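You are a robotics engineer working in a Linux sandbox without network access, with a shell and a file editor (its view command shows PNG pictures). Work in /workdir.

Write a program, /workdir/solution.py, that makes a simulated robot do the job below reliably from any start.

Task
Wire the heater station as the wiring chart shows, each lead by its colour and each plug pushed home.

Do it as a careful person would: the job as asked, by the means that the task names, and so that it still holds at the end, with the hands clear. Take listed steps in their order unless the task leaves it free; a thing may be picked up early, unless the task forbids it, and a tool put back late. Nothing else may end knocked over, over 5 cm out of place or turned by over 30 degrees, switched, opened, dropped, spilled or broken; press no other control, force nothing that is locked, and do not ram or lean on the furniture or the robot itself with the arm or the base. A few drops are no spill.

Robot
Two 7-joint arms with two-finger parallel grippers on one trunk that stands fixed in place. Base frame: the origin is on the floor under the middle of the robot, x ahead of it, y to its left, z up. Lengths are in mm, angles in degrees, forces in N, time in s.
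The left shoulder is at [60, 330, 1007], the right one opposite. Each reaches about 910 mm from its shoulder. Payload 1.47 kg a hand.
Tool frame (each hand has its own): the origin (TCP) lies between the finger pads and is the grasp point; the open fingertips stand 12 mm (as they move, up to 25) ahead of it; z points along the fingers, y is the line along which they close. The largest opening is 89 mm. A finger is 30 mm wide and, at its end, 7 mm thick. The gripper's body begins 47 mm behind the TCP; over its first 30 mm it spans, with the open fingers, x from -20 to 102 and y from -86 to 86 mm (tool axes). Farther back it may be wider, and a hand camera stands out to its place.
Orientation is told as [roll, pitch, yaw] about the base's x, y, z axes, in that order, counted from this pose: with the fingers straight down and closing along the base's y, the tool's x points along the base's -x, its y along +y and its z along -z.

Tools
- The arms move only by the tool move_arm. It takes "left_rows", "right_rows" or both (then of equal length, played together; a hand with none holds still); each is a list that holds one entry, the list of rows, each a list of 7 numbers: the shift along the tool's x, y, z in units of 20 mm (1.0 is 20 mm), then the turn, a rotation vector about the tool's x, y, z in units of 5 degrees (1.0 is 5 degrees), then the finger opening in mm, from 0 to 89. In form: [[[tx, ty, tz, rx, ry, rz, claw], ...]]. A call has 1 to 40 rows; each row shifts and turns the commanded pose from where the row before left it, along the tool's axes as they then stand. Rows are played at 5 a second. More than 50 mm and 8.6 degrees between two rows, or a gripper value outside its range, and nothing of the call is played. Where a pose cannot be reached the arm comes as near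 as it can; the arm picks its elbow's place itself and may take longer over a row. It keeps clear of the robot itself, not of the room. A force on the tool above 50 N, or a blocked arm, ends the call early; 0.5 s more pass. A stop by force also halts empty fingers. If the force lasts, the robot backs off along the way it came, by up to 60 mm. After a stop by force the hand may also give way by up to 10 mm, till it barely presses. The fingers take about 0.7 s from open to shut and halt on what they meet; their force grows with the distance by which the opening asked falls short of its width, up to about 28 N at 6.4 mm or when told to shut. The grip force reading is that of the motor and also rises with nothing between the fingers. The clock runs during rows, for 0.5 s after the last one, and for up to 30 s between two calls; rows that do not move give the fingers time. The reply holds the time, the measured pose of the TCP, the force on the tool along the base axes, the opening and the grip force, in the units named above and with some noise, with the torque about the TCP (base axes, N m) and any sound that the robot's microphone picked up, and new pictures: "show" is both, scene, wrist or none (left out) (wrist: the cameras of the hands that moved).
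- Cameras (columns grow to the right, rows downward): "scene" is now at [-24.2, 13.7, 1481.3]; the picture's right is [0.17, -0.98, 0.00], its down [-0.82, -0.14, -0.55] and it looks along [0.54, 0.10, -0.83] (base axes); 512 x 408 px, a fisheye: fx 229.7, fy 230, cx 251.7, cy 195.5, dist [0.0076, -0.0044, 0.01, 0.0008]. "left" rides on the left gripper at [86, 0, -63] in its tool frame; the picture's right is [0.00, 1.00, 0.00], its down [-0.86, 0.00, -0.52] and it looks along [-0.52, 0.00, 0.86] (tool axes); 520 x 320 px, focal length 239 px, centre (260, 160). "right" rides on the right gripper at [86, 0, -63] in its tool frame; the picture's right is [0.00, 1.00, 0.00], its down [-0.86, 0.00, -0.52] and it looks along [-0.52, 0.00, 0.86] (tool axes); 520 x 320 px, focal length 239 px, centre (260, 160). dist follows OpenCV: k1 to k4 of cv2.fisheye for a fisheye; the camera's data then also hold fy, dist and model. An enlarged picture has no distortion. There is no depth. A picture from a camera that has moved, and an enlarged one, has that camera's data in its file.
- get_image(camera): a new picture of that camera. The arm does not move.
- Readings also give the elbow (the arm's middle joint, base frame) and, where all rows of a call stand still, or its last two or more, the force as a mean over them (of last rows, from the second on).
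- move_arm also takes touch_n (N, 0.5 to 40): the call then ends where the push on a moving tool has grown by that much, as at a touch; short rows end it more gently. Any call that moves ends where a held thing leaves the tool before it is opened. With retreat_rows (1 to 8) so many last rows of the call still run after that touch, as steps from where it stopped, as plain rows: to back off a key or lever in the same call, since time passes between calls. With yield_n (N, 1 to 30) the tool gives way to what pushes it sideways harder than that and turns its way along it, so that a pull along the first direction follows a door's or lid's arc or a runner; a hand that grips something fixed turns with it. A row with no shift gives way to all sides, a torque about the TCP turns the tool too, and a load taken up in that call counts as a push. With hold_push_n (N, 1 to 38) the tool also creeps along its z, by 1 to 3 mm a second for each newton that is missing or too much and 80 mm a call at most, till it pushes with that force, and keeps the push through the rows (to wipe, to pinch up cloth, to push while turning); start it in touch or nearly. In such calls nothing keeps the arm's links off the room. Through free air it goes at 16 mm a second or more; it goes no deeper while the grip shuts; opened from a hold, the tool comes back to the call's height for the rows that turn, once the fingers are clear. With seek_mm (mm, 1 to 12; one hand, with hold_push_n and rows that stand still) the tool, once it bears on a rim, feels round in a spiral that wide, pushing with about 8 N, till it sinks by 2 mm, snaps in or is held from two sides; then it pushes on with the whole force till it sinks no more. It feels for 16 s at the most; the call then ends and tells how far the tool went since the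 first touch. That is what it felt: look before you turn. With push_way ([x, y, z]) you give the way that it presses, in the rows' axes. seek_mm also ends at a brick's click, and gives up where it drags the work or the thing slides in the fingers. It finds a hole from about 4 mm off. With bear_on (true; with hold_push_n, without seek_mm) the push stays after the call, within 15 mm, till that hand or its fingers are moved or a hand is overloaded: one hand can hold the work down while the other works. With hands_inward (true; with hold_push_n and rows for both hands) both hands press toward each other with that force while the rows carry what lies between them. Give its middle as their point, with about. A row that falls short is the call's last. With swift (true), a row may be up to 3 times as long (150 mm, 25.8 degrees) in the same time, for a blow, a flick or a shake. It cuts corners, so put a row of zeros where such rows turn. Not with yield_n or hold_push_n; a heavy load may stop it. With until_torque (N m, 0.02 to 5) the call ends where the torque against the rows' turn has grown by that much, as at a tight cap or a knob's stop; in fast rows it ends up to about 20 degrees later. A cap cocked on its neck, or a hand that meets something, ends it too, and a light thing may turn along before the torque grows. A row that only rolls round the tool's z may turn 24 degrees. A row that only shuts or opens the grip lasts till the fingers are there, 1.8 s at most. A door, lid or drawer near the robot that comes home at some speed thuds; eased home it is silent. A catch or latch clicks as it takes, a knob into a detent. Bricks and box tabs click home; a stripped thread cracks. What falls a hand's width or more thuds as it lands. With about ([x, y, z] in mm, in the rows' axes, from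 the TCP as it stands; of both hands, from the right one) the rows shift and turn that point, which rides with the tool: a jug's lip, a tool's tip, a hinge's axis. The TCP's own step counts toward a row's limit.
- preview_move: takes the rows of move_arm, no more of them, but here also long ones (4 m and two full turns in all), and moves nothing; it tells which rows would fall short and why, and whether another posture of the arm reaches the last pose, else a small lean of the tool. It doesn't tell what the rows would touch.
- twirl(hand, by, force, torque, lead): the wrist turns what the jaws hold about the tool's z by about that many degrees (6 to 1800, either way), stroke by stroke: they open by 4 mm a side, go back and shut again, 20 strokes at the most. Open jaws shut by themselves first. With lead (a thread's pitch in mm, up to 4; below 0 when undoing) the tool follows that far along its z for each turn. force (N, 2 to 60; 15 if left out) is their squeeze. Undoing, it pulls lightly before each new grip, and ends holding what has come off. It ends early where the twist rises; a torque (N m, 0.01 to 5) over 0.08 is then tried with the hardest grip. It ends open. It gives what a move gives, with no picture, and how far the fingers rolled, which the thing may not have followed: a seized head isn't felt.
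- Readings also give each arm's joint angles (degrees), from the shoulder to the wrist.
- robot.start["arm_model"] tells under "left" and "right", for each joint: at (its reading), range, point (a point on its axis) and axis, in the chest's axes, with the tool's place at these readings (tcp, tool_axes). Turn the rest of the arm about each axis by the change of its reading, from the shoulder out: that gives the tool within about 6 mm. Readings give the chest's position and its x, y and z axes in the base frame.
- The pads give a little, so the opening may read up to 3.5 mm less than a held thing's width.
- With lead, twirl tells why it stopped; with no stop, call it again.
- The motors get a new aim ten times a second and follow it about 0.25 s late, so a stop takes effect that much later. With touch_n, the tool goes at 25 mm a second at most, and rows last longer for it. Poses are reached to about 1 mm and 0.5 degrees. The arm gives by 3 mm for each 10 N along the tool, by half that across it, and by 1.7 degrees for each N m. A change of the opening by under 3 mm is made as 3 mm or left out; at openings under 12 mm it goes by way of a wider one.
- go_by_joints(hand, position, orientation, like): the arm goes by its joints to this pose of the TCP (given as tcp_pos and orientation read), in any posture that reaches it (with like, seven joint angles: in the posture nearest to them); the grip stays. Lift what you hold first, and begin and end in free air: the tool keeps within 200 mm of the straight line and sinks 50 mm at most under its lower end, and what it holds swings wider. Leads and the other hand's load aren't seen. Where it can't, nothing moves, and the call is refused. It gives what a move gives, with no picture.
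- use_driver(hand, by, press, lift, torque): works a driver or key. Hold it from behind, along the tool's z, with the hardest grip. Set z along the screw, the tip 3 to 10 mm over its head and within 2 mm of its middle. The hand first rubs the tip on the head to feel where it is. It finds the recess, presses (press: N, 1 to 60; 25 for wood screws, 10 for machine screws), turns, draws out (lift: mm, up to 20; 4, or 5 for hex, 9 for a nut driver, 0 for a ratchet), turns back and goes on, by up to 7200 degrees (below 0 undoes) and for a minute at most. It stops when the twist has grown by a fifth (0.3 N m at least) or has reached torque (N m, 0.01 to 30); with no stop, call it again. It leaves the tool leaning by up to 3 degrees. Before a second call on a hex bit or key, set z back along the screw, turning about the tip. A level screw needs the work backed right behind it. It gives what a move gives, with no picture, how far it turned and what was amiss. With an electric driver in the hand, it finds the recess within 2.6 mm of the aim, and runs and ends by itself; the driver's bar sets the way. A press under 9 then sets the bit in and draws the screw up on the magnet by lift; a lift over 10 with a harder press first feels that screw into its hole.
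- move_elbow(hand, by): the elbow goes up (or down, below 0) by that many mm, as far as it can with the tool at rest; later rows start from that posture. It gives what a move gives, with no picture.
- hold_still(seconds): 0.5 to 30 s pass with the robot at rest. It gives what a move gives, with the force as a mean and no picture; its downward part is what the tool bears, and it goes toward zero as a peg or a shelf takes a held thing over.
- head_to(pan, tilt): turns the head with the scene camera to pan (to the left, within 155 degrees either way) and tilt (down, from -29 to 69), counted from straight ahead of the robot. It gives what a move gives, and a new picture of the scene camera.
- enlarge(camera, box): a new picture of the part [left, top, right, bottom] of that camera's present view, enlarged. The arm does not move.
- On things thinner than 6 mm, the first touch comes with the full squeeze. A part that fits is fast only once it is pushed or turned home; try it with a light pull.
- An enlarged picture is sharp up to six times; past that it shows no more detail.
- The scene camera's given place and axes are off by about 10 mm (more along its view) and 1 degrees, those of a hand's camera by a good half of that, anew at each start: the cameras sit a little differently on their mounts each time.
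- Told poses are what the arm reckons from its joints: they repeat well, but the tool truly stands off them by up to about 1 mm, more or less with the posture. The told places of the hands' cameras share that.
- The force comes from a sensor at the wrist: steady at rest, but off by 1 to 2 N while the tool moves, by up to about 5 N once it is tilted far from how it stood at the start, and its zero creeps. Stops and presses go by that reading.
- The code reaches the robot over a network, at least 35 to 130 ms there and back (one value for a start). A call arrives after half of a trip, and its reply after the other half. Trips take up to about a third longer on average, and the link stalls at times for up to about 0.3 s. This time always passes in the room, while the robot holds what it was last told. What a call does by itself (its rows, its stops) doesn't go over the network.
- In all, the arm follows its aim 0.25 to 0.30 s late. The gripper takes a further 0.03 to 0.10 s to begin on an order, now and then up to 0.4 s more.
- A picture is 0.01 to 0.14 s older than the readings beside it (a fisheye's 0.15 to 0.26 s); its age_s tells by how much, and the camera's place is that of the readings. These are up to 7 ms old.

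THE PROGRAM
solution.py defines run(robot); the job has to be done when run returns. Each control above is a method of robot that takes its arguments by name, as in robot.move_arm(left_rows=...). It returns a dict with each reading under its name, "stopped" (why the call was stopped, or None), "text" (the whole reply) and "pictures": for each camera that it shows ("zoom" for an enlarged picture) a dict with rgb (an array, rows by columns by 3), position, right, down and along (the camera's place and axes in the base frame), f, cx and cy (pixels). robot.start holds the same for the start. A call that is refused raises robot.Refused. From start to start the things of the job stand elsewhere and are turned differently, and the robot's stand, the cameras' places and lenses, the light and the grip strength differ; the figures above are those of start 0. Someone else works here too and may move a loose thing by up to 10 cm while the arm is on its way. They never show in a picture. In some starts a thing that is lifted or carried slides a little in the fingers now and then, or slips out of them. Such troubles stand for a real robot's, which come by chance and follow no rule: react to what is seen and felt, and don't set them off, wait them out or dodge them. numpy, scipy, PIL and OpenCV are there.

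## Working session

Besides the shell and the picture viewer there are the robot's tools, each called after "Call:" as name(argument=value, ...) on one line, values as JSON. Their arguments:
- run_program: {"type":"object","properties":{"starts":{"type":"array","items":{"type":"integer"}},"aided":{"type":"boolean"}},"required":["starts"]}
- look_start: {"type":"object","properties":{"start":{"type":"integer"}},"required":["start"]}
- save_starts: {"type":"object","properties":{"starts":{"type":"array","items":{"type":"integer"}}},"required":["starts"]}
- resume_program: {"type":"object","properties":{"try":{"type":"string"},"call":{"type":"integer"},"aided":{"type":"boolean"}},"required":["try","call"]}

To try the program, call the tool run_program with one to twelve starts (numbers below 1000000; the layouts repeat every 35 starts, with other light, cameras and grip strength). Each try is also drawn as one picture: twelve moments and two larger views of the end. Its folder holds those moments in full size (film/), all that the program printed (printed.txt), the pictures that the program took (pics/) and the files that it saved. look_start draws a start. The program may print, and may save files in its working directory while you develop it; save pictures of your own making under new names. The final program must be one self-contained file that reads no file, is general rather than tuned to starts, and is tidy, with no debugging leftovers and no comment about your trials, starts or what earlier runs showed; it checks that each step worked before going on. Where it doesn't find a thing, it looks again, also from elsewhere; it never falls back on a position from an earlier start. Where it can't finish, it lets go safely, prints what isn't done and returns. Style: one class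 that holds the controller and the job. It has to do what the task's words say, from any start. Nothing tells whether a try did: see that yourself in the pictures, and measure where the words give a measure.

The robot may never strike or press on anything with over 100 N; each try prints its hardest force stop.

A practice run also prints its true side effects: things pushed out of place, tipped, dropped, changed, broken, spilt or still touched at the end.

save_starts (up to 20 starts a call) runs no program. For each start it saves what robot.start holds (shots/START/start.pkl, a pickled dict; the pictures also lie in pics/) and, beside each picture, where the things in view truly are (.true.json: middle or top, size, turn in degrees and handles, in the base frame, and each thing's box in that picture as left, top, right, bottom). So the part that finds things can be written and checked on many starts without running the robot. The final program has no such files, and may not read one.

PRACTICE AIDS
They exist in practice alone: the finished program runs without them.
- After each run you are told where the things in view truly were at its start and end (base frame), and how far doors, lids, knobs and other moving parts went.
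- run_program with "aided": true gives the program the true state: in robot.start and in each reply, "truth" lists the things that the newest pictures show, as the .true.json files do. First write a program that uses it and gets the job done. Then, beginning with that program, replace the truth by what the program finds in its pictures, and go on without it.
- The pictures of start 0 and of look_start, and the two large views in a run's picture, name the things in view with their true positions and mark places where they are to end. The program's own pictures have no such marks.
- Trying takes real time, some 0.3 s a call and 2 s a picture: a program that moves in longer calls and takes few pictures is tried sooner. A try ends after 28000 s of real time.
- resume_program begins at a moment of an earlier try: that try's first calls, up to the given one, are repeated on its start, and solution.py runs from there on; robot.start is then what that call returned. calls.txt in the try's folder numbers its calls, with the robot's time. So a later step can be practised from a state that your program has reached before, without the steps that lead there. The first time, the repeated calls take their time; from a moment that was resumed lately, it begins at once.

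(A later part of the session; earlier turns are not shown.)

```bash
cd /workdir && sed -n 1,420p solution.py
```

```text
"""Wire the heater station: five leads, ten plugs, as the wiring chart shows.

Lengths are in mm and angles in degrees unless a name says otherwise.  A pose is a pair
(position, rotation matrix) in the base frame.  A plug's own frame has its origin in the middle
of the face that carries the pin, and x along the pin.  A socket is named (device, number), the
sockets of a device being counted from the left.
"""
import itertools

import cv2
import numpy as np
from scipy import ndimage, optimize
from scipy.spatial import cKDTree
from scipy.spatial.transform import Rotation

HANDS = ("left", "right")
SIDE = {"left": 1.0, "right": -1.0}
SHOULDER = {hand: np.array([60.0, 330.0 * side, 1007.0]) for hand, side in SIDE.items()}
UP = np.array([0.0, 0.0, 1.0])
TOOL_DOWN = np.diag([-1.0, 1.0, -1.0])

# Each device: the colour of its top over that of the board, how many sockets it has, its case
# (x, y, half depth, half width) and what stands on it (x, y, radius, height), from its sockets' middle.
DEVICES = {
    "jar warmer": ((1.50, 1.47, 1.37), 1, (28, 15, 60, 43), (50, 15, 32, 5)),
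    "power supply": ((0.86, 0.87, 0.88), 2, (28, 0, 60, 43), None),
    "controller": ((0.38, 0.38, 0.38), 4, (28, 0, 60, 80), (63, -37, 13, 13)),
    "coil stand": ((0.79, 0.55, 0.37), 1, (-8, -28, 28, 50), (-5, -58, 19, 51)),
    "heat probe": ((0.46, 0.92, 0.98), 1, (-8, -28, 28, 50), (-5, -58, 17, 59)),
    "wand dock": ((0.54, 0.42, 0.75), 1, (28, -15, 60, 35), (58, -15, 11, 76)),
}
CASE_HEIGHT = 40.0

# The chart: its lean, half its size with its prop, its rows' heights up the slope, and its paper's colour.
CHART_LEAN, CHART_HALF, BAR_LENGTH = 30.0, np.array([60.0, 212.0, 154.0]), 109.0
CHART_ROWS = np.linspace(233.5, 32.8, 5)
PAPER = np.array([1.55, 1.52, 1.42])

# Each lead: the hues and the strength of its colour, the length of its pins and of its cord.
LEADS = {
    "red": ((-14, 12), 0.50, 10.0, 250.0),
    "white": (None, None, 10.0, 250.0),
    "green": ((105, 162), 0.36, 14.0, 250.0),
    "yellow": ((39, 66), 0.56, 10.0, 290.0),
    "blue": ((205, 242), 0.46, 10.0, 290.0),
}
PLUG_LENGTH, PLUG_HALF, PLUG_ROUNDING = 25.3, 6.45, 2.4
SLEEVE_END, SLEEVE_FOOT, SLEEVE_RIM = 35.0, 3.8, 3.3
PLUG_MIDDLE = np.array([-PLUG_LENGTH / 2, 0.0, 0.0])
FINGER_TIP, FINGER_HALF = 24.5, 15.0
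OPEN_TO_TAKE, OPEN_TO_LEAVE = 30.0, 24.0
# How far before, beside and above its socket a held plug waits, so that the camera sees past it.
SIGHT = (48, 28, 38)
# The pushes (N) that try a hole, that settle a plug after its snap, and that a plug may need at most.
LIGHT_PUSH, FIRM_PUSH, FULL_PUSH = 11.0, 15.0, 28.0


class Wiring:
    """The controller of the two arms and the wiring job."""

    def __init__(self, robot):
        self.robot = robot
        self.state = robot.start
        self.aim = {hand: self.pose(hand) for hand in HANDS}
        self.claw = {hand: min(89.0, self.state[hand + "_finger_gap"]) for hand in HANDS}
        self.heard = ""
        self.popped = False
        self.mount = {}
        for hand in HANDS:
            picture = robot.start["pictures"][hand]
            place, axes = self.pose(hand)
            self.mount[hand] = (axes.T @ (picture["position"] - place), axes.T @ self.camera_axes(picture))
        self.mount_error = {hand: np.zeros(6) for hand in HANDS}
        self.tint = {hand: np.ones(3, np.float32) for hand in HANDS}
        self.level = 790.0
        self.sockets = {}
        self.facing = {}
        self.labels = {}
        self.wiring = {}
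        self.filled = {}
        self.cords = {}
        self.chart = None
        self.busy = HANDS[0]
        self.sockets_moved = False
        self.failures = 0
        self.dice = np.random.default_rng(0)

    # ------------------------------------------------------------------ geometry

    @staticmethod
    def turn(axis, degrees):
        return Rotation.from_euler(axis, degrees, degrees=True).as_matrix()

    @staticmethod
    def unit(vector):
        return vector / np.maximum(np.linalg.norm(vector, axis=-1, keepdims=True), 1e-9)

    @staticmethod
    def angle_between(axes, other):
        return np.degrees(Rotation.from_matrix(axes.T @ other).magnitude())

    @staticmethod
    def compose(outer, inner):
        return outer[0] + outer[1] @ inner[0], outer[1] @ inner[1]

    @staticmethod
    def invert(pose):
        return -pose[1].T @ pose[0], pose[1].T

    @staticmethod
    def steps(start, end, step, turn_step):
        """Poses along the straight way from start (left out) to end."""
        spin = Rotation.from_matrix(start[1].T @ end[1]).as_rotvec()
        count = int(max(1, np.ceil(np.linalg.norm(end[0] - start[0]) / step),
                        np.ceil(np.degrees(np.linalg.norm(spin)) / turn_step)))
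        shares = np.arange(1, count + 1) / count
        turns = Rotation.from_rotvec(shares[:, None] * spin).as_matrix()
        return [(start[0] + share * (end[0] - start[0]), start[1] @ turned) for share, turned in zip(shares, turns)]

    def along(self, waypoints, step, turn_step):
        """Poses along the straight ways from the first waypoint (left out) through the others."""
        return [pose for leg in zip(waypoints, waypoints[1:]) for pose in self.steps(*leg, step, turn_step)]

    # ------------------------------------------------------------------ moving

    def pose(self, hand):
        return (np.array(self.state[hand + "_tcp_pos"], float),
                self.turn("xyz", self.state[hand + "_orientation"]) @ TOOL_DOWN)

    def joints(self, hand):
        return np.radians(self.state[hand + "_joint angles"])

    def note(self, reply):
        self.state = reply
        sounds = " ".join(line for line in reply["text"].splitlines() if line.startswith("heard"))
        self.heard += sounds
        self.popped |= "pop" in sounds
        return reply

    def rows(self, hand, poses):
        rows, last = [], self.aim[hand]
        for pose in poses:
            shift = last[1].T @ (pose[0] - last[0]) / 20.0
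            spin = np.degrees(Rotation.from_matrix(last[1].T @ pose[1]).as_rotvec()) / 5.0
            rows.append([float(value) for value in (*shift, *spin, self.claw[hand])])
            last = pose
        return rows

    def move(self, hand, *waypoints, step=30.0, turn_step=6.0, **options):
        """Lead the tool straight through the waypoints; True if it was neither stopped nor fell short."""
        poses = self.along([self.aim[hand], *waypoints], step, turn_step)
        for first in range(0, len(poses), 40):
            part = poses[first:first + 40]
            start = self.aim[hand]
            reply = self.note(self.robot.move_arm(**{hand + "_rows": [self.rows(hand, part)]}, **options))
            place, axes = self.pose(hand)
            if reply["stopped"] or "out of reach" in reply["text"]:
                self.aim[hand] = (place, axes)
                if "row's line" in (reply["stopped"] or ""):
                    line = [start, *self.along([start, *part], 0.1, 90)]
                    self.aim[hand] = min(line, key=lambda pose: np.linalg.norm(pose[0] - place))
                return False
            self.aim[hand] = part[-1]
            if np.linalg.norm(place - part[-1][0]) > 25 or self.angle_between(axes, part[-1][1]) > 6:
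                return False
        return True

    def in_reach(self, hand, *waypoints):
        poses = self.along([self.aim[hand], *waypoints], 60.0, 15.0)
        if len(poses) > 40:
            poses = waypoints
        try:
            reply = self.robot.preview_move(**{hand + "_rows": [self.rows(hand, poses)]})
        except self.robot.Refused:
            return False
        return "every row is in reach" in reply["text"]

    def set_fingers(self, hand, opening):
        self.claw[hand] = float(opening)
        self.note(self.robot.move_arm(**{hand + "_rows": [self.rows(hand, [self.aim[hand]] * 4)]}))

    def swing(self, hand, pose, joints=None):
        """Go through free air by the joints, ending in the posture nearest to the given one."""
        if joints is None:
            joints = self.posture(hand, pose)
        if joints is None:
            return False
        angles = Rotation.from_matrix(pose[1] @ TOOL_DOWN).as_euler("xyz", degrees=True)
        try:
            self.note(self.robot.go_by_joints(hand=hand, position=pose[0].tolist(), orientation=angles.tolist(),
                                              like=np.degrees(joints).tolist()))
        except self.robot.Refused:
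            return False
        arrived = not self.state["stopped"] and np.linalg.norm(self.pose(hand)[0] - pose[0]) < 6
        self.aim[hand] = pose if arrived else self.pose(hand)
        return arrived

    # ------------------------------------------------------------------ the arm's model

    def forward(self, hand, joints):
        """Tool places and axes, and the joints' points and axes, for many postures at once."""
        model = self.robot.start["arm_model"][hand]
        chest = np.array(self.robot.start["chest position"])
        points, hinges = np.array(model["point"]) + chest, self.unit(np.array(model["axis"]))
        change = joints - np.radians(model["at"])
        axes, shift = np.tile(np.eye(3), (len(joints), 1, 1)), np.zeros((len(joints), 3))
        joint_points, joint_axes = [], []
        for index in range(7):
            joint_points.append(axes @ points[index] + shift)
            joint_axes.append(axes @ hinges[index])
            axes = axes @ Rotation.from_rotvec(change[:, index, None] * hinges[index]).as_matrix()
            shift = joint_points[-1] - axes @ points[index]
        return (axes @ (np.array(model["tcp"]) + chest) + shift, axes @ np.array(model["tool_axes"]).T,
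                np.stack(joint_points, 1), np.stack(joint_axes, 1))

    def solve(self, hand, places, axes, joints, rounds):
        """Damped inverse kinematics for many poses at once: the postures, and which of them arrive."""
        limits = np.radians(self.robot.start["arm_model"][hand]["range"]) + np.radians([6.0, -6.0])
        limits[3, 0] = np.radians(28.0)
        for _ in range(rounds + 1):
            tool, tool_axes, points, hinges = self.forward(hand, joints)
            miss = axes @ tool_axes.transpose(0, 2, 1)
            error = np.hstack([(places - tool) / 300.0, Rotation.from_matrix(miss).as_rotvec()])
            jacobian = np.concatenate([np.cross(hinges, tool[:, None] - points) / 300.0, hinges], 2)
            normal = jacobian.transpose(0, 2, 1) @ jacobian + 2e-3 * np.eye(6)
            change = (jacobian @ np.linalg.solve(normal, error[..., None]))[..., 0]
            change *= np.minimum(1.0, 0.4 / np.maximum(np.abs(change).max(1, keepdims=True), 1e-9))
            joints = np.clip(joints + change, limits[:, 0], limits[:, 1])
        return joints, np.abs(error).max(1) < 0.01

    def seed_postures(self, hand, places, axes):
        """Elbow-up postures that roughly face the poses, with the last joint wound to suit."""
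        wrists = places - 247.0 * axes[:, :, 2]
        bearing = np.arctan2(wrists[:, 1] - SHOULDER[hand][1], wrists[:, 0] - SHOULDER[hand][0])
        joints = np.tile(np.radians([0.0, 25.0, 0.0, 95.0, 0.0, 70.0, 0.0]), (len(places), 1))
        joints[:, 0] = -SIDE[hand] * bearing
        _, tool_axes, _, hinges = self.forward(hand, joints)
        quaternion = Rotation.from_matrix(axes @ tool_axes.transpose(0, 2, 1)).as_quat()
        twist = 2.0 * np.arctan2(np.sum(quaternion[:, :3] * hinges[:, 6], 1), quaternion[:, 3])
        joints[:, 6] = np.clip((twist + np.pi) % (2.0 * np.pi) - np.pi, -2.9, 2.9)
        return joints

    def posture(self, hand, pose):
        places, axes = np.tile(pose[0], (3, 1)), np.tile(pose[1], (3, 1, 1))
        seeds = self.seed_postures(hand, places, axes)
        seeds[1:, 6] = (-2.6, 2.6)
        joints, arrived = self.solve(hand, places, axes, seeds, 30)
        return joints[np.argmax(arrived)] if arrived.any() else None

    # ------------------------------------------------------------------ cameras

    @staticmethod
    def camera_axes(picture):
        return Rotation.from_matrix(np.column_stack([picture[key] for key in ("right", "down", "along")])).as_matrix()

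    def camera(self, view, error=None):
        """The pose of the camera that took a view, with its mounting error taken out."""
        error = self.mount_error[view["hand"]] if error is None else error
        return self.compose(view["told"], (error[:3], Rotation.from_rotvec(np.radians(error[3:])).as_matrix()))

    def project(self, view, points, camera=None):
        place, axes = camera or self.camera(view)
        local = (np.asarray(points) - place) @ axes
        return local[..., :2] / np.maximum(local[..., 2:], 1.0) * view["f"] + view["centre"]

    def rays(self, view, pixels):
        flat = (np.asarray(pixels) - view["centre"]) / view["f"]
        return self.unit(np.concatenate([flat, np.ones_like(flat[..., :1])], -1) @ self.camera(view)[1].T)

    def on_level(self, view, pixels, height):
        place, rays = self.camera(view)[0], self.rays(view, pixels)
        return place + rays * ((height - place[2]) / rays[..., 2:])

    def as_view(self, hand, picture):
        return {"hand": hand, "rgb": np.asarray(picture["rgb"], np.float32) / self.tint[hand], "f": float(picture["f"]),
                "centre": np.array([picture["cx"], picture["cy"]]) - 0.5,
                "told": (np.array(picture["position"], float), self.camera_axes(picture)),
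                "tool": self.pose(hand)}

    def photo(self, hand):
        return self.as_view(hand, self.robot.get_image(camera=hand)["pictures"][hand])

    def close_up(self, hand, point, height):
        """An enlarged view about a point that spans at least the given height there."""
        wide = self.robot.start["pictures"][hand]
        view = {"hand": hand, "told": self.compose(self.pose(hand), self.mount[hand]), "f": wide["f"],
                "centre": np.array([wide["cx"], wide["cy"]])}
        size = np.array(wide["rgb"].shape[1::-1], float)
        depth = np.linalg.norm(point - view["told"][0])
        box = size * np.clip(height * wide["f"] / depth / size[1], 1 / 6, 1.0)
        corner = np.clip(self.project(view, point) - box / 2, 0, size - box)
        reply = self.robot.enlarge(camera=hand, box=[int(round(edge)) for edge in (*corner, *(corner + box))])
        return self.as_view(hand, reply["pictures"]["zoom"])

    def look_pose(self, hand, eye, target, bearing):
        """The tool pose whose camera stands at eye and sees target clear of the fingers.

        The bearing is the way, about the vertical, from the camera toward the fingers."""
        along = self.unit(np.asarray(target, float) - eye)
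        right = self.unit(np.cross(self.turn("z", bearing) @ [1.0, 0.0, 0.0] + UP * np.hypot(*along[:2]) * 1e-3, along))
        axes = np.column_stack([right, np.cross(along, right), along]) @ self.turn("x", -7.0)
        return self.compose((np.asarray(eye, float), axes), self.invert(self.mount[hand]))

    def flatten(self, view, origin, across, down, size):
        """The picture of a plane, with the given steps per column and row, and where it holds data."""
        columns, rows = np.meshgrid(np.arange(size[0]), np.arange(size[1]))
        points = origin + columns[..., None] * np.asarray(across) + rows[..., None] * np.asarray(down)
        pixels = self.project(view, points).astype(np.float32)
        seen = np.all((pixels > 0) & (pixels < np.array(view["rgb"].shape[1::-1]) - 1), -1)
        return cv2.remap(view["rgb"], pixels, None, cv2.INTER_LINEAR, borderMode=cv2.BORDER_REPLICATE), seen

    # ------------------------------------------------------------------ sockets and devices

    def plan_view(self, view, middle, half_x, half_y, step):
        """A view laid flat on the level of middle, far side up; also gives pixel -> place."""
        origin = middle + [half_x, half_y, 0.0]
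        size = (int(2 * half_y / step) + 1, int(2 * half_x / step) + 1)
        flat, seen = self.flatten(view, origin, [0, -step, 0], [-step, 0, 0], size)
        return flat, seen, lambda column, row: origin - [row * step, column * step, 0.0]

    @staticmethod
    def peak_offset(scores, row, column):
        """Where a peak lies between the pixels, as (columns, rows)."""
        shifts = []
        for low, top, high in (scores[row, column - 1:column + 2], scores[row - 1:row + 2, column]):
            shifts.append(0.5 * (low - high) / min(low - 2 * top + high, -1e-9))
        return np.clip(shifts, -1.0, 1.0)

    def find_sockets(self, view, middle, half_x, half_y, step=0.5, reach=8.5):
        """Round dark holes on the level of middle: spots whose shading depends on the radius alone."""
        flat, seen, place_of = self.plan_view(view, middle, half_x, half_y, step)
        grey = cv2.GaussianBlur(flat.mean(2), (0, 0), 0.35 / step)
        grey -= grey.mean()
        half = int(reach / step)
        radius = np.hypot(*np.mgrid[-half:half + 1, -half:half + 1]) * step
        disc = (radius <= reach).astype(np.float32)
        disc /= disc.sum()
        mean = cv2.filter2D(grey, -1, disc)
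        spread = cv2.filter2D(grey * grey, -1, disc) - mean * mean
        explained, means = np.zeros_like(grey), []
        for inner, outer in zip([-1.0, *np.arange(1.3, 4.9, 0.5)], [*np.arange(1.3, 4.9, 0.5), reach]):
            ring = ((radius > inner) & (radius <= outer)).astype(np.float32)
            means.append(cv2.filter2D(grey, -1, ring / ring.sum()))
            explained += disc[ring > 0].sum() * (means[-1] - mean) ** 2
        scores = explained / (spread + 2.0)
        hollow = np.max(means[1:], 0) - means[0]
        whole = cv2.erode(seen.astype(np.uint8), np.ones((half + 3, half + 3), np.uint8), borderValue=0) > 0
        peaks = (scores == cv2.dilate(scores, np.ones((half, half), np.uint8))) & (scores > 0.7) & (hollow > 8) & whole
        sockets = []
        for row, column in zip(*np.nonzero(peaks)):
            place = place_of(*(np.array([column, row]) + self.peak_offset(scores, row, column)))
            around = np.median(cv2.getRectSubPix(flat, radius.shape, (float(column), float(row)))[radius > 5.5], 0)
            sockets.append({"place": place, "pixel": self.project(view, place), "score": scores[row, column],
                            "colour": around, "device": self.device_of(around / self.grey_of(view)), "view": view})
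        return sorted(sockets, key=lambda socket: -socket["score"])

    @staticmethod
    def grey_of(view):
        """The colour that the grey work board has in a view."""
        if "grey" not in view:
            pixels = view["rgb"][::3, ::3].reshape(-1, 3)
            dull = pixels[(np.ptp(pixels, axis=1) < 0.25 * pixels.max(1)) & (pixels.mean(1) > 70)]
            view["grey"] = np.median(dull, 0) if len(dull) > 50 else np.full(3, 128.0)
        return view["grey"]

    @staticmethod
    def unlikeness(colour, device):
        ratio = np.log(np.maximum(colour, 0.01) / DEVICES[device][0])
        return np.hypot(ratio.mean(), 3.0 * ratio.std())

    def device_of(self, colour):
        return min(DEVICES, key=lambda device: self.unlikeness(colour, device))

    def sockets_in(self, view):
        """All open sockets that a view shows, the clearest first."""
        rows, columns = view["rgb"].shape[:2]
        eye = self.camera(view)[0]
        rays = self.rays(view, np.array([[0, 0], [columns, 0], [0, rows], [columns, rows]], float))
        places = eye + rays * (eye[2] - self.level) / np.maximum(-rays[:, 2:], 0.5)
        low, high = places.min(0), places.max(0)
        return self.find_sockets(view, np.array([*(low + high)[:2] / 2, self.level]), *(high - low)[:2] / 2)

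    def name_sockets(self, found):
        """Name the sockets of every device whose open sockets are all among those found.

        Round spots far behind the row of sockets are letters on the chart."""
        named, found = {}, sorted(found, key=lambda socket: -socket["score"])
        row = [*self.sockets.values()] or [socket["place"] for socket in found[:7]]
        found = [socket for socket in found if socket["place"][0] < np.median(row, 0)[0] + 135]
        for device, (_, count, _, _) in DEVICES.items():
            names = [(device, number) for number in range(count) if (device, number) not in self.filled]
            holes = []
            for socket in found:
                if socket["device"] == device and socket["score"] > 0.78 \
                        and all(np.linalg.norm(socket["place"] - other) > 15 for other in holes):
                    holes.append(socket["place"])
            holes = sorted(holes[:len(names)], key=lambda place: -place[1])
            gaps = np.linalg.norm(np.diff(holes, axis=0), axis=1) if len(holes) > 1 else []
            if len(holes) == len(names) and np.allclose(gaps, 39.0 * np.diff([name[1] for name in names]), atol=6):
                named.update(zip(names, holes))
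        return named

    def sightings(self, found, known):
        """Pair found sockets with the known sockets next to them."""
        return [(name, socket) for socket in found for name, place in known.items()
                if socket["device"] == name[0] and np.linalg.norm(socket["place"] - place) < 18]

    def adjust(self, sightings):
        """Fit both cameras' mounting errors and the sockets' places to the sightings."""
        names = list(self.sockets)
        which = [names.index(name) for name, _ in sightings]
        views = [socket["view"] for _, socket in sightings]
        hands = [HANDS.index(view["hand"]) for view in views]
        eyes, axes = (np.array([view["told"][part] for view in views]) for part in (0, 1))
        slopes = np.array([(socket["pixel"] - socket["view"]["centre"]) / socket["view"]["f"]
                           for _, socket in sightings])
        guess = np.concatenate([*(self.mount_error[hand] for hand in HANDS), [self.level],
                                *(place[:2] for place in self.sockets.values())])

        def unpack(values):
```

```bash
cd /workdir && sed -n 420,800p solution.py
```

```text
        def unpack(values):
            places = np.column_stack([values[13:].reshape(-1, 2), np.full(len(names), values[12])])
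            return values[:12].reshape(2, 6), places

        def misses(values):
            errors, places = unpack(values)
            local = np.einsum("ni,nij->nj", places[which] - eyes, axes) - errors[hands, :3]
            local = Rotation.from_rotvec(np.radians(errors[hands, 3:])).apply(local, inverse=True)
            return np.concatenate([300.0 * (local[:, :2] / local[:, 2:] - slopes).ravel(), 0.01 * (values - guess),
                                   (errors * 0.3 / [4.0, 4.0, 6.0, 0.5, 0.5, 0.5]).ravel()])

        errors, places = unpack(optimize.least_squares(misses, guess, loss="soft_l1", f_scale=0.7).x)
        self.mount_error, self.sockets, self.level = dict(zip(HANDS, errors)), dict(zip(names, places)), places[0, 2]

    def middle_of(self, device):
        return np.mean([place for name, place in self.sockets.items() if name[0] == device], 0)

    def set_facing(self):
        """The way that each device is turned: by its row of sockets, or else like the controller."""
        for device, (_, count, _, _) in DEVICES.items():
            first, last = ((device, 0), (device, count - 1)) if count > 1 else (("controller", 0), ("controller", 3))
            row = self.sockets[first] - self.sockets[last]
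            self.facing[device] = self.turn("z", np.degrees(np.arctan2(-row[0], row[1])))

    def overviews(self):
        """Look over the bench from one stand after another; gives what each hand has found so far."""
        found = {hand: [] for hand in HANDS}
        for ahead, aside in ((690, 190), (570, 190), (790, 190), (640, 300), (740, 80)):
            for hand in HANDS:
                side = SIDE[hand]
                if self.look_from(hand, [min(ahead - 180, 560), side * max(aside, 190), self.level + 350],
                                  [ahead, side * (aside - 40), self.level]):
                    for across in (aside - 280, aside - 70, aside + 140):
                        view = self.close_up(hand, np.array([ahead, side * across, self.level]), 230)
                        found[hand] += self.sockets_in(view)
            yield found

    def inspect(self):
        """Look at the sockets again: follow devices that have moved, and note plugs that are not in."""
        for hand in HANDS:
            self.set_fingers(hand, 89)
        for found in self.overviews():
            holes = found["left"] + found["right"]
            for name, hole in self.sightings(holes, {name: self.sockets[name] for name in self.filled}):
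                if hole["score"] > 0.85:
                    self.filled.pop(name, None)
            named = self.name_sockets(holes)
            if len(named) + len(self.filled) == len(self.sockets):
                break
        for device in {name[0] for name in named}:
            names = [name for name in named if name[0] == device]
            old, new = (np.array([places[name] for name in names]) for places in (self.sockets, named))
            bearings = [np.degrees(np.arctan2(*(row[0] - row[-1])[1::-1])) for row in (old, new)]
            turned = self.turn("z", bearings[1] - bearings[0])
            if np.abs(new - old).max() > 4:
                self.sockets.update({name: new.mean(0) + turned @ (place - old.mean(0))
                                     for name, place in self.sockets.items() if name[0] == device})
        self.set_facing()
        self.sockets_moved = False

    def survey(self):
        """Find all sockets, and from them how the hand cameras really sit."""
        for found in self.overviews():
            named = {hand: self.name_sockets(found[hand]) for hand in HANDS}
            if len({*named["right"], *named["left"]}) == sum(device[1] for device in DEVICES.values()):
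                break
        else:
            return False
        self.sockets, sightings = {**named["right"], **named["left"]}, []
        for hand in HANDS:
            own = {name: place for name, place in named[hand].items()
                   if np.linalg.norm(place - self.sockets[name]) < 40}
            sightings += self.sightings(found[hand], {**self.sockets, **own})
        self.adjust(sightings)
        self.set_facing()
        for hand in HANDS:
            side = SIDE[hand]
            target = self.middle_of("controller") + [0, 70 * side, 0]
            self.make_way(hand)
            for eye, bearing in (((-130, -100 * side, 210), 55 * side), ((-70, 40 * side, 230), 180),
                                 ((-110, 150 * side, 200), -100 * side)):
                if self.look_from(hand, target + eye, target, bearing):
                    sightings += self.sightings(self.sockets_in(self.close_up(hand, target, 190)), self.sockets)
                    self.adjust(sightings)
            greys = [socket["colour"] for name, socket in sightings
                     if socket["view"]["hand"] == hand and name[0] in ("power supply", "controller")]
            if greys:
                self.tint[hand] = (np.mean(greys, 0) / np.mean(greys)).astype(np.float32)
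        self.set_facing()
        self.read_labels(sightings)
        return True

    # ------------------------------------------------------------------ the wiring chart

    def find_bars(self, view):
        """The chart's coloured bars, placed by their known length: (colour, middle, direction)."""
        bars = []
        for colour in (colour for colour in LEADS if LEADS[colour][0]):
            labels, count = ndimage.label(self.lead_mask(view, colour) > 0.5)
            for label in 1 + np.flatnonzero(np.bincount(labels.ravel())[1:] > 150):
                pixels = np.argwhere(labels == label)[:, ::-1]
                spread, ways = np.linalg.eigh(np.cov(pixels.T))
                width, length = np.sqrt(12 * spread)
                if not 7 < length / width < 30 or len(pixels) < 0.85 * width * length:
                    continue
                reach = np.percentile((pixels - pixels.mean(0)) @ ways[:, 1], [1, 99]) / 0.98
                rays = self.rays(view, pixels.mean(0) + np.outer(reach, ways[:, 1]))
                ends = rays / -rays[:, 2:]
                ends = self.camera(view)[0] + ends * BAR_LENGTH / np.linalg.norm(ends[1] - ends[0])
                bars.append((colour, ends.mean(0), self.unit(ends[1] - ends[0]) * np.sign(ends[1, 1] - ends[0, 1])))
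        return bars

    def find_chart(self, view):
        """The pose of the middle of the chart's foot and the lead of each row, or None."""
        board, found = self.level - CASE_HEIGHT, []
        for colour, middle, direction in self.find_bars(view):
            axes = self.turn("z", np.degrees(np.arctan2(-direction[0], direction[1]))) @ self.turn("y", CHART_LEAN)
            row = np.abs(board + CHART_ROWS * axes[2, 2] - middle[2]).argmin()
            foot = middle - CHART_ROWS[row] * axes[:, 2]
            if abs(foot[2] - board) < 16:
                found.append((colour, row, foot, axes))
        typical = np.median([foot for _, _, foot, _ in found], 0) if found else None
        found = [bar for bar in found if np.linalg.norm(bar[2] - typical) < 25]
        leads = {row: colour for colour, row, _, _ in found}
        if not len(found) == len(leads) == len(set(leads.values())) == len(LEADS) - 1:
            return None
        pose = np.mean([bar[2] for bar in found], 0), Rotation.from_matrix([bar[3] for bar in found]).mean().as_matrix()
        return pose, [leads.get(row, "white") for row in range(len(LEADS))]

    @staticmethod
    def word_shape(patch):
        """The light lettering in a patch, cut out and stretched to one size for comparing."""
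        ground, ink = np.percentile(patch, [25, 97])
        marks = patch > (ground + ink) / 2
        rows, columns = (np.flatnonzero(marks.sum(axis) >= 0.12 * marks.sum(axis).max()) for axis in (1, 0))
        word = patch[rows[0]:rows[-1] + 1, columns[0]:columns[-1] + 1]
        word = cv2.resize(word, (48, 12), interpolation=cv2.INTER_AREA)
        word = cv2.GaussianBlur(word, (0, 0), 1.0)
        word -= cv2.GaussianBlur(word, (0, 0), 5.0)
        return word.ravel() / (np.linalg.norm(word) + 1e-6)

    def read_labels(self, sightings):
        """Note the word that stands before each socket."""
        patches = {}
        for name, socket in sightings:
            axes = self.facing[name[0]]
            corner = self.on_level(socket["view"], socket["pixel"], self.level) + axes @ [-9.0, 18.5, 0.0]
            patch, seen = self.flatten(socket["view"], corner, -0.25 * axes[:, 1], -0.25 * axes[:, 0], (149, 77))
            if seen.all():
                patches.setdefault(name, []).append(patch.min(2) / np.median(patch))
        self.labels = {name: self.word_shape(np.median(stack, 0)) for name, stack in patches.items()}

    def read_tiles(self, view, chart):
        """The socket that each tile stands for, row by row, by its colour and its word; None if unclear."""
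        foot, axes = chart
        names, costs = list(self.sockets), []
        for height, left in itertools.product(CHART_ROWS, (186.0, -64.0)):
            corner = foot + axes @ [0, left, height + 11]
            patch = self.flatten(view, corner, -0.5 * axes[:, 1], -0.5 * axes[:, 2], (245, 46))[0]
            paper = self.flatten(view, foot + axes @ [0, 45, height + 16], -axes[:, 1], -axes[:, 2], (90, 8))[0]
            colour = np.percentile(patch, 25, (0, 1)) / np.median(paper, (0, 1)) * PAPER
            word = self.word_shape(patch.min(2))
            alike = [word @ self.labels.get(name, 0 * word) if DEVICES[name[0]][1] > 1 else 0.8 for name in names]
            costs.append([0.5 * self.unlikeness(colour, name[0]) + 1 - match for name, match in zip(names, alike)])
        tiles, sockets = optimize.linear_sum_assignment(costs)
        return [names[index] for index in sockets] if np.array(costs)[tiles, sockets].max() < 0.6 else None

    def read_chart(self):
        """The two sockets of each lead, in the chart's order; empty if it can't be read from anywhere."""
        stands = ((0, -350, 70, 330), (0, -390, 120, 300), (90, -350, 70, 330), (-90, -350, 70, 330))
        for (aside, *offset), hand in itertools.product(stands, HANDS[::-1]):
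            target = self.middle_of("controller") + [185, aside, 85]
            self.make_way(hand)
            if not self.look_from(hand, target + np.multiply(offset, (1, SIDE[hand], 1)), target):
                continue
            view = self.close_up(hand, target, 420)
            found = self.find_chart(view)
            sockets = found and self.read_tiles(view, found[0])
            if sockets:
                self.chart = self.compose(found[0], (CHART_HALF * [1, 0, 1], np.eye(3)))
                return {colour: tuple(sockets[2 * row:2 * row + 2]) for row, colour in enumerate(found[1])}
        return {}

    # ------------------------------------------------------------------ keeping clear

    @staticmethod
    def hand_balls(gap):
        """Balls (x, y, z, radius; tool frame) that fill the hand at a finger opening."""
        half = gap / 2.0
        tip = FINGER_TIP if gap < 50 else 18.0
        balls = []
        for side in (-1.0, 1.0):
            balls += [(x, side * (half + y), tip, 0.0) for x in (-FINGER_HALF, FINGER_HALF) for y in (0.0, 7.0)]
            balls += [(x, side * (half + 3.5), tip - z, 3.5)
                      for x in (-11.5, -4, 4, 11.5) for z in (3.5, 11, 20, 30, 40)]
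            balls += [(x, side * (half + 7), tip - z, 6.0) for x in (-6, 6) for z in (16, 27, 38)]
            balls += [(0, side * (half + 14 + share * (32 - 0.2 * half)), -18 - 24 * share, 11.0)
                      for share in (0, 0.5, 1)]
            balls += [(x, side * y, -58, 10.0) for x in (-13, 13) for y in (15, 45)]
            balls += [(0, side * 30, -75, 26.0), (0, side * 22, -108, 31.0), (0, side * 8, -145, 37.0)]
        balls += [(0, 0, -190, 42.0), (0, 0, -235, 48.0), (-42, 0, -104, 26.0), (96, 0, -85, 22.0)]
        balls += [(50, 0, -113, 8.0), (65, 0, -104, 8.0), (80, 0, -95, 8.0)]
        return np.array(balls)

    @staticmethod
    def to_block(local, half):
        beyond = np.abs(local) - half
        return np.linalg.norm(np.maximum(beyond, 0), axis=-1) + np.minimum(beyond.max(-1), 0)

    def to_post(self, points, foot, radius, height):
        local = points - foot
        return self.to_block(np.stack([np.hypot(local[..., 0], local[..., 1]), local[..., 2]], -1), [radius, height])

    def to_solids(self, points, board=True):
        """How far points are from the board, the devices, the seated plugs and the chart."""
        distance = points[..., 2] - (self.level - CASE_HEIGHT) if board else np.full(points.shape[:-1], 1e3)
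        for device, axes in self.facing.items():
            _, _, case, post = DEVICES[device]
            local = (points - self.middle_of(device)) @ axes
            distance = np.minimum(distance, self.to_block(local - [*case[:2], -CASE_HEIGHT], [*case[2:], CASE_HEIGHT]))
            if post:
                distance = np.minimum(distance, self.to_post(local, [*post[:2], 0], *post[2:]))
        for name in self.filled:
            distance = np.minimum(distance, self.to_post(points, self.sockets[name], 7.5, SLEEVE_END))
        return np.minimum(distance, self.to_chart(points)) if self.chart else distance

    def to_chart(self, points):
        return self.to_block((points - self.chart[0]) @ self.chart[1], CHART_HALF)

    def hand_room(self, poses, gap, distance):
        """The least distance of the hand at each pose, by a function that gives it for points."""
        balls = self.hand_balls(gap)
        places, axes = np.array([pose[0] for pose in poses]), np.array([pose[1] for pose in poses])
        return (distance(places[:, None] + balls[:, :3] @ axes.transpose(0, 2, 1)) - balls[:, 3]).min(1)

    def crowding(self, poses, gap, distance):
        """For each pose: 0 where the hand has all the room it should, 1 where it touches, more beyond."""
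        balls = self.hand_balls(gap)
        wanted = np.clip(1.0 + 0.2 * (FINGER_TIP - balls[:, 2] - balls[:, 3]), 1.0, 15.0)
        places, axes = np.array([pose[0] for pose in poses]), np.array([pose[1] for pose in poses])
        room = distance(places[:, None] + balls[:, :3] @ axes.transpose(0, 2, 1)) - balls[:, 3]
        return np.maximum(np.where(room > 0, 1 - room / wanted, 1 - room / 15.0), 0).max(1)

    def arm_room(self, hand, joints):
        """The least distance of the forearm and wrist from the solids, in each posture."""
        points = self.forward(hand, joints)[2]
        elbow, wrist = points[:, 3, None], points[:, 5, None]
        line = elbow + np.linspace(0, 1, 6)[:, None] * (wrist - elbow)
        return self.to_solids(line).min(1) - 60.0

    def to_cords(self, but=None):
        """A function that gives the distance of points from the leads as they were last seen."""
        clouds = [cloud for colour, cloud in self.cords.items() if colour != but]
        return self.to_cloud(np.vstack([np.zeros((0, 3)), *clouds]))

    @staticmethod
    def to_cloud(cloud):
        tree = cKDTree(np.vstack([cloud, np.zeros(3)]))
        return lambda points: np.minimum(tree.query(points, distance_upper_bound=90.0)[0], 90.0)

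    def swing_room(self, hand, start, end):
        """The least room that the hand has while the joints go evenly from one posture to another."""
        joints = start + np.linspace(0, 1, 25)[:, None] * (end - start)
        poses, cords = list(zip(*self.forward(hand, joints)[:2])), self.to_cords()
        room = self.hand_room(poses, self.claw[hand], lambda points: np.minimum(self.to_solids(points), cords(points)))
        return min(room.min(), self.arm_room(hand, joints).min())

    def travel(self, hand, pose, joints=None):
        """Bring the empty hand to a pose through free air, by way of higher poses if need be."""
        joints = self.posture(hand, pose) if joints is None else joints
        if joints is None:
            return False
        start, now = self.aim[hand], self.joints(hand)
        for lift in (0.0, 140.0, 200.0, 260.0):
            ends = [(place + UP * max(0.0, self.level + lift - place[2]), axes) for place, axes in (start, pose)]
            postures, arrived = self.solve(hand, np.array([end[0] for end in ends]), np.array([end[1] for end in ends]),
                                           np.array([now, joints]), 12)
            if not arrived.all() or self.swing_room(hand, *postures) < 20:
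                continue
            if ends[0][0][2] > start[0][2] + 1 and not self.move(hand, ends[0], touch_n=6):
                return False
            if not self.swing(hand, ends[1], postures[1]):
                return False
            return ends[1][0][2] < pose[0][2] + 1 or self.move(hand, pose, touch_n=6)
        return False

    def look_from(self, hand, eye, target, bearing=None):
        """Bring a hand's camera to eye, looking at target."""
        eye, target = np.asarray(eye, float), np.asarray(target, float)
        bearing = np.degrees(np.arctan2(*(target - eye)[1::-1])) if bearing is None else bearing
        for change in (0, 35, -35, 70, -70, 120, -120):
            pose = self.look_pose(hand, eye, target, bearing + change)
            if self.hand_room([pose], self.claw[hand], self.to_solids)[0] > 35 and self.travel(hand, pose):
                return True
        return False

    def park(self, hand):
        """Bring a hand up and aside; an arm too folded or stretched for that is first led part of the way."""
        pose = (np.array([380.0, 400.0 * SIDE[hand], self.level + 290]), self.turn("z", 90 * SIDE[hand]) @ TOOL_DOWN)
        for _ in range(3):
            if np.linalg.norm(self.aim[hand][0] - pose[0]) < 20 or self.travel(hand, pose):
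                return True
            place, axes = self.pose(hand)
            aloft = np.array([*place[:2], max(place[2], self.level + 230)])
            farther = (aloft + pose[0] + [100, 0, 0]) / 2
            self.move(hand, (aloft, self.steepened(axes, 60.0)), touch_n=8)
            self.move(hand, (farther, self.steepened(axes, 80.0)), touch_n=8)
            self.note(self.robot.move_elbow(hand=hand, by=300))
        return False

    def make_way(self, hand):
        """Park the other hand."""
        return self.park(HANDS[1 - HANDS.index(hand)])

    # ------------------------------------------------------------------ leads and plugs

    @staticmethod
    def ramp(values, low, high):
        return np.clip((values - low) / (high - low), 0.0, 1.0)

    def lead_mask(self, view, colour):
        """How much each pixel of a view looks like a lead of this colour, from 0 to 1."""
        if colour not in view:
            rgb = cv2.GaussianBlur(view["rgb"], (0, 0), 0.6 if view["f"] < 700 else 1.2)
            strength = np.ptp(rgb, axis=2) / (rgb.max(2) + 25.0)
            hues, full = LEADS[colour][:2]
            if hues:
                off = np.abs((cv2.cvtColor(rgb, cv2.COLOR_RGB2HSV)[..., 0] - np.mean(hues) + 180) % 360 - 180)
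                mask = self.ramp(strength, 0.25 * full, full) * self.ramp(off - np.ptp(hues) / 2, 3.0, -3.0)
            else:
                logs = np.log(rgb + 10.0)
                warmth = cv2.GaussianBlur(np.clip(logs[..., 0] - logs[..., 2], -0.1, 0.1), (0, 0), 0.8)
                light = logs.mean(2) + 2.0 * warmth
                width = int(24.0 * view["f"] / view["range"]) | 1
                floored = np.maximum(cv2.blur(light, (5, 5)), np.log(0.75 * self.grey_of(view).mean() + 10.0) - 0.1)
                ground = cv2.morphologyEx(floored, cv2.MORPH_OPEN, np.ones((width, width), np.uint8))
                colourless = self.ramp(cv2.dilate(strength, np.ones((3, 3))), 0.27, 0.19)
                mask = self.ramp(light - ground, 0.1, 0.42) * colourless
            view[colour] = mask.astype(np.float32)
        return view[colour]

    def pale_things(self, view):
        """The pixels that the chart, the jar warmer and the probe's head take up."""
        signs = np.array(list(itertools.product((-1, 1), repeat=3)))
        case, post = DEVICES["jar warmer"][2], DEVICES["heat probe"][3]
        blocks = [self.chart[0] + (signs * (CHART_HALF + 4)) @ self.chart[1].T]
        for device, middle, half in (("jar warmer", (*case[:2], -19), (case[2] + 3, case[3] + 3, 22)),
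                                     ("heat probe", (*post[:2], post[3] - 8), (post[2], post[2], 11))):
            blocks.append(self.middle_of(device) + (middle + signs * half) @ self.facing[device].T)
        taken = np.zeros(view["rgb"].shape[:2], np.uint8)
        for corners in blocks:
            pixels = np.clip(self.project(view, corners), -20000, 20000).astype(np.int32)
            cv2.fillConvexPoly(taken, cv2.convexHull(pixels), 1)
        return taken > 0

    def lead_pixels(self, view, colour):
        pixels = self.lead_mask(view, colour) > 0.5
        return (pixels if LEADS[colour][0] else pixels & ~self.pale_things(view)).astype(np.uint8)

    @staticmethod
    def sample(image, pixels):
        return ndimage.map_coordinates(image, np.moveaxis(pixels[..., ::-1], -1, 0), order=1, prefilter=False)

    def look_round(self, hand, point, height=None):
        """Views of a point from several sides: whole pictures, or enlarged to span a height."""
        stands = [((-30, 170, 300), 180), ((20, -130, 310), 180), ((-170, -110, 270), None), ((-210, 60, 250), None)]
        views = []
        for offset, bearing in stands[:0:-1] if height else stands:
            for pull in (0.0, 60.0, 120.0):
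                eye = np.array([*point[:2], self.level - CASE_HEIGHT]) + np.multiply(offset, (1, SIDE[hand], 1))
                eye[:2] += pull * self.unit(SHOULDER[hand][:2] - eye[:2])
                if self.look_from(hand, eye, point, bearing):
                    views.append(self.close_up(hand, point, height) if height else self.photo(hand))
                    views[-1]["range"] = np.linalg.norm(point - eye)
                    break
        return views

    @staticmethod
    def long_pieces(cloud):
        """The points of a cloud that hang together over a good length, or make up most of it."""
        cells = ((cloud - cloud.min(0)) // 6).astype(int)
```

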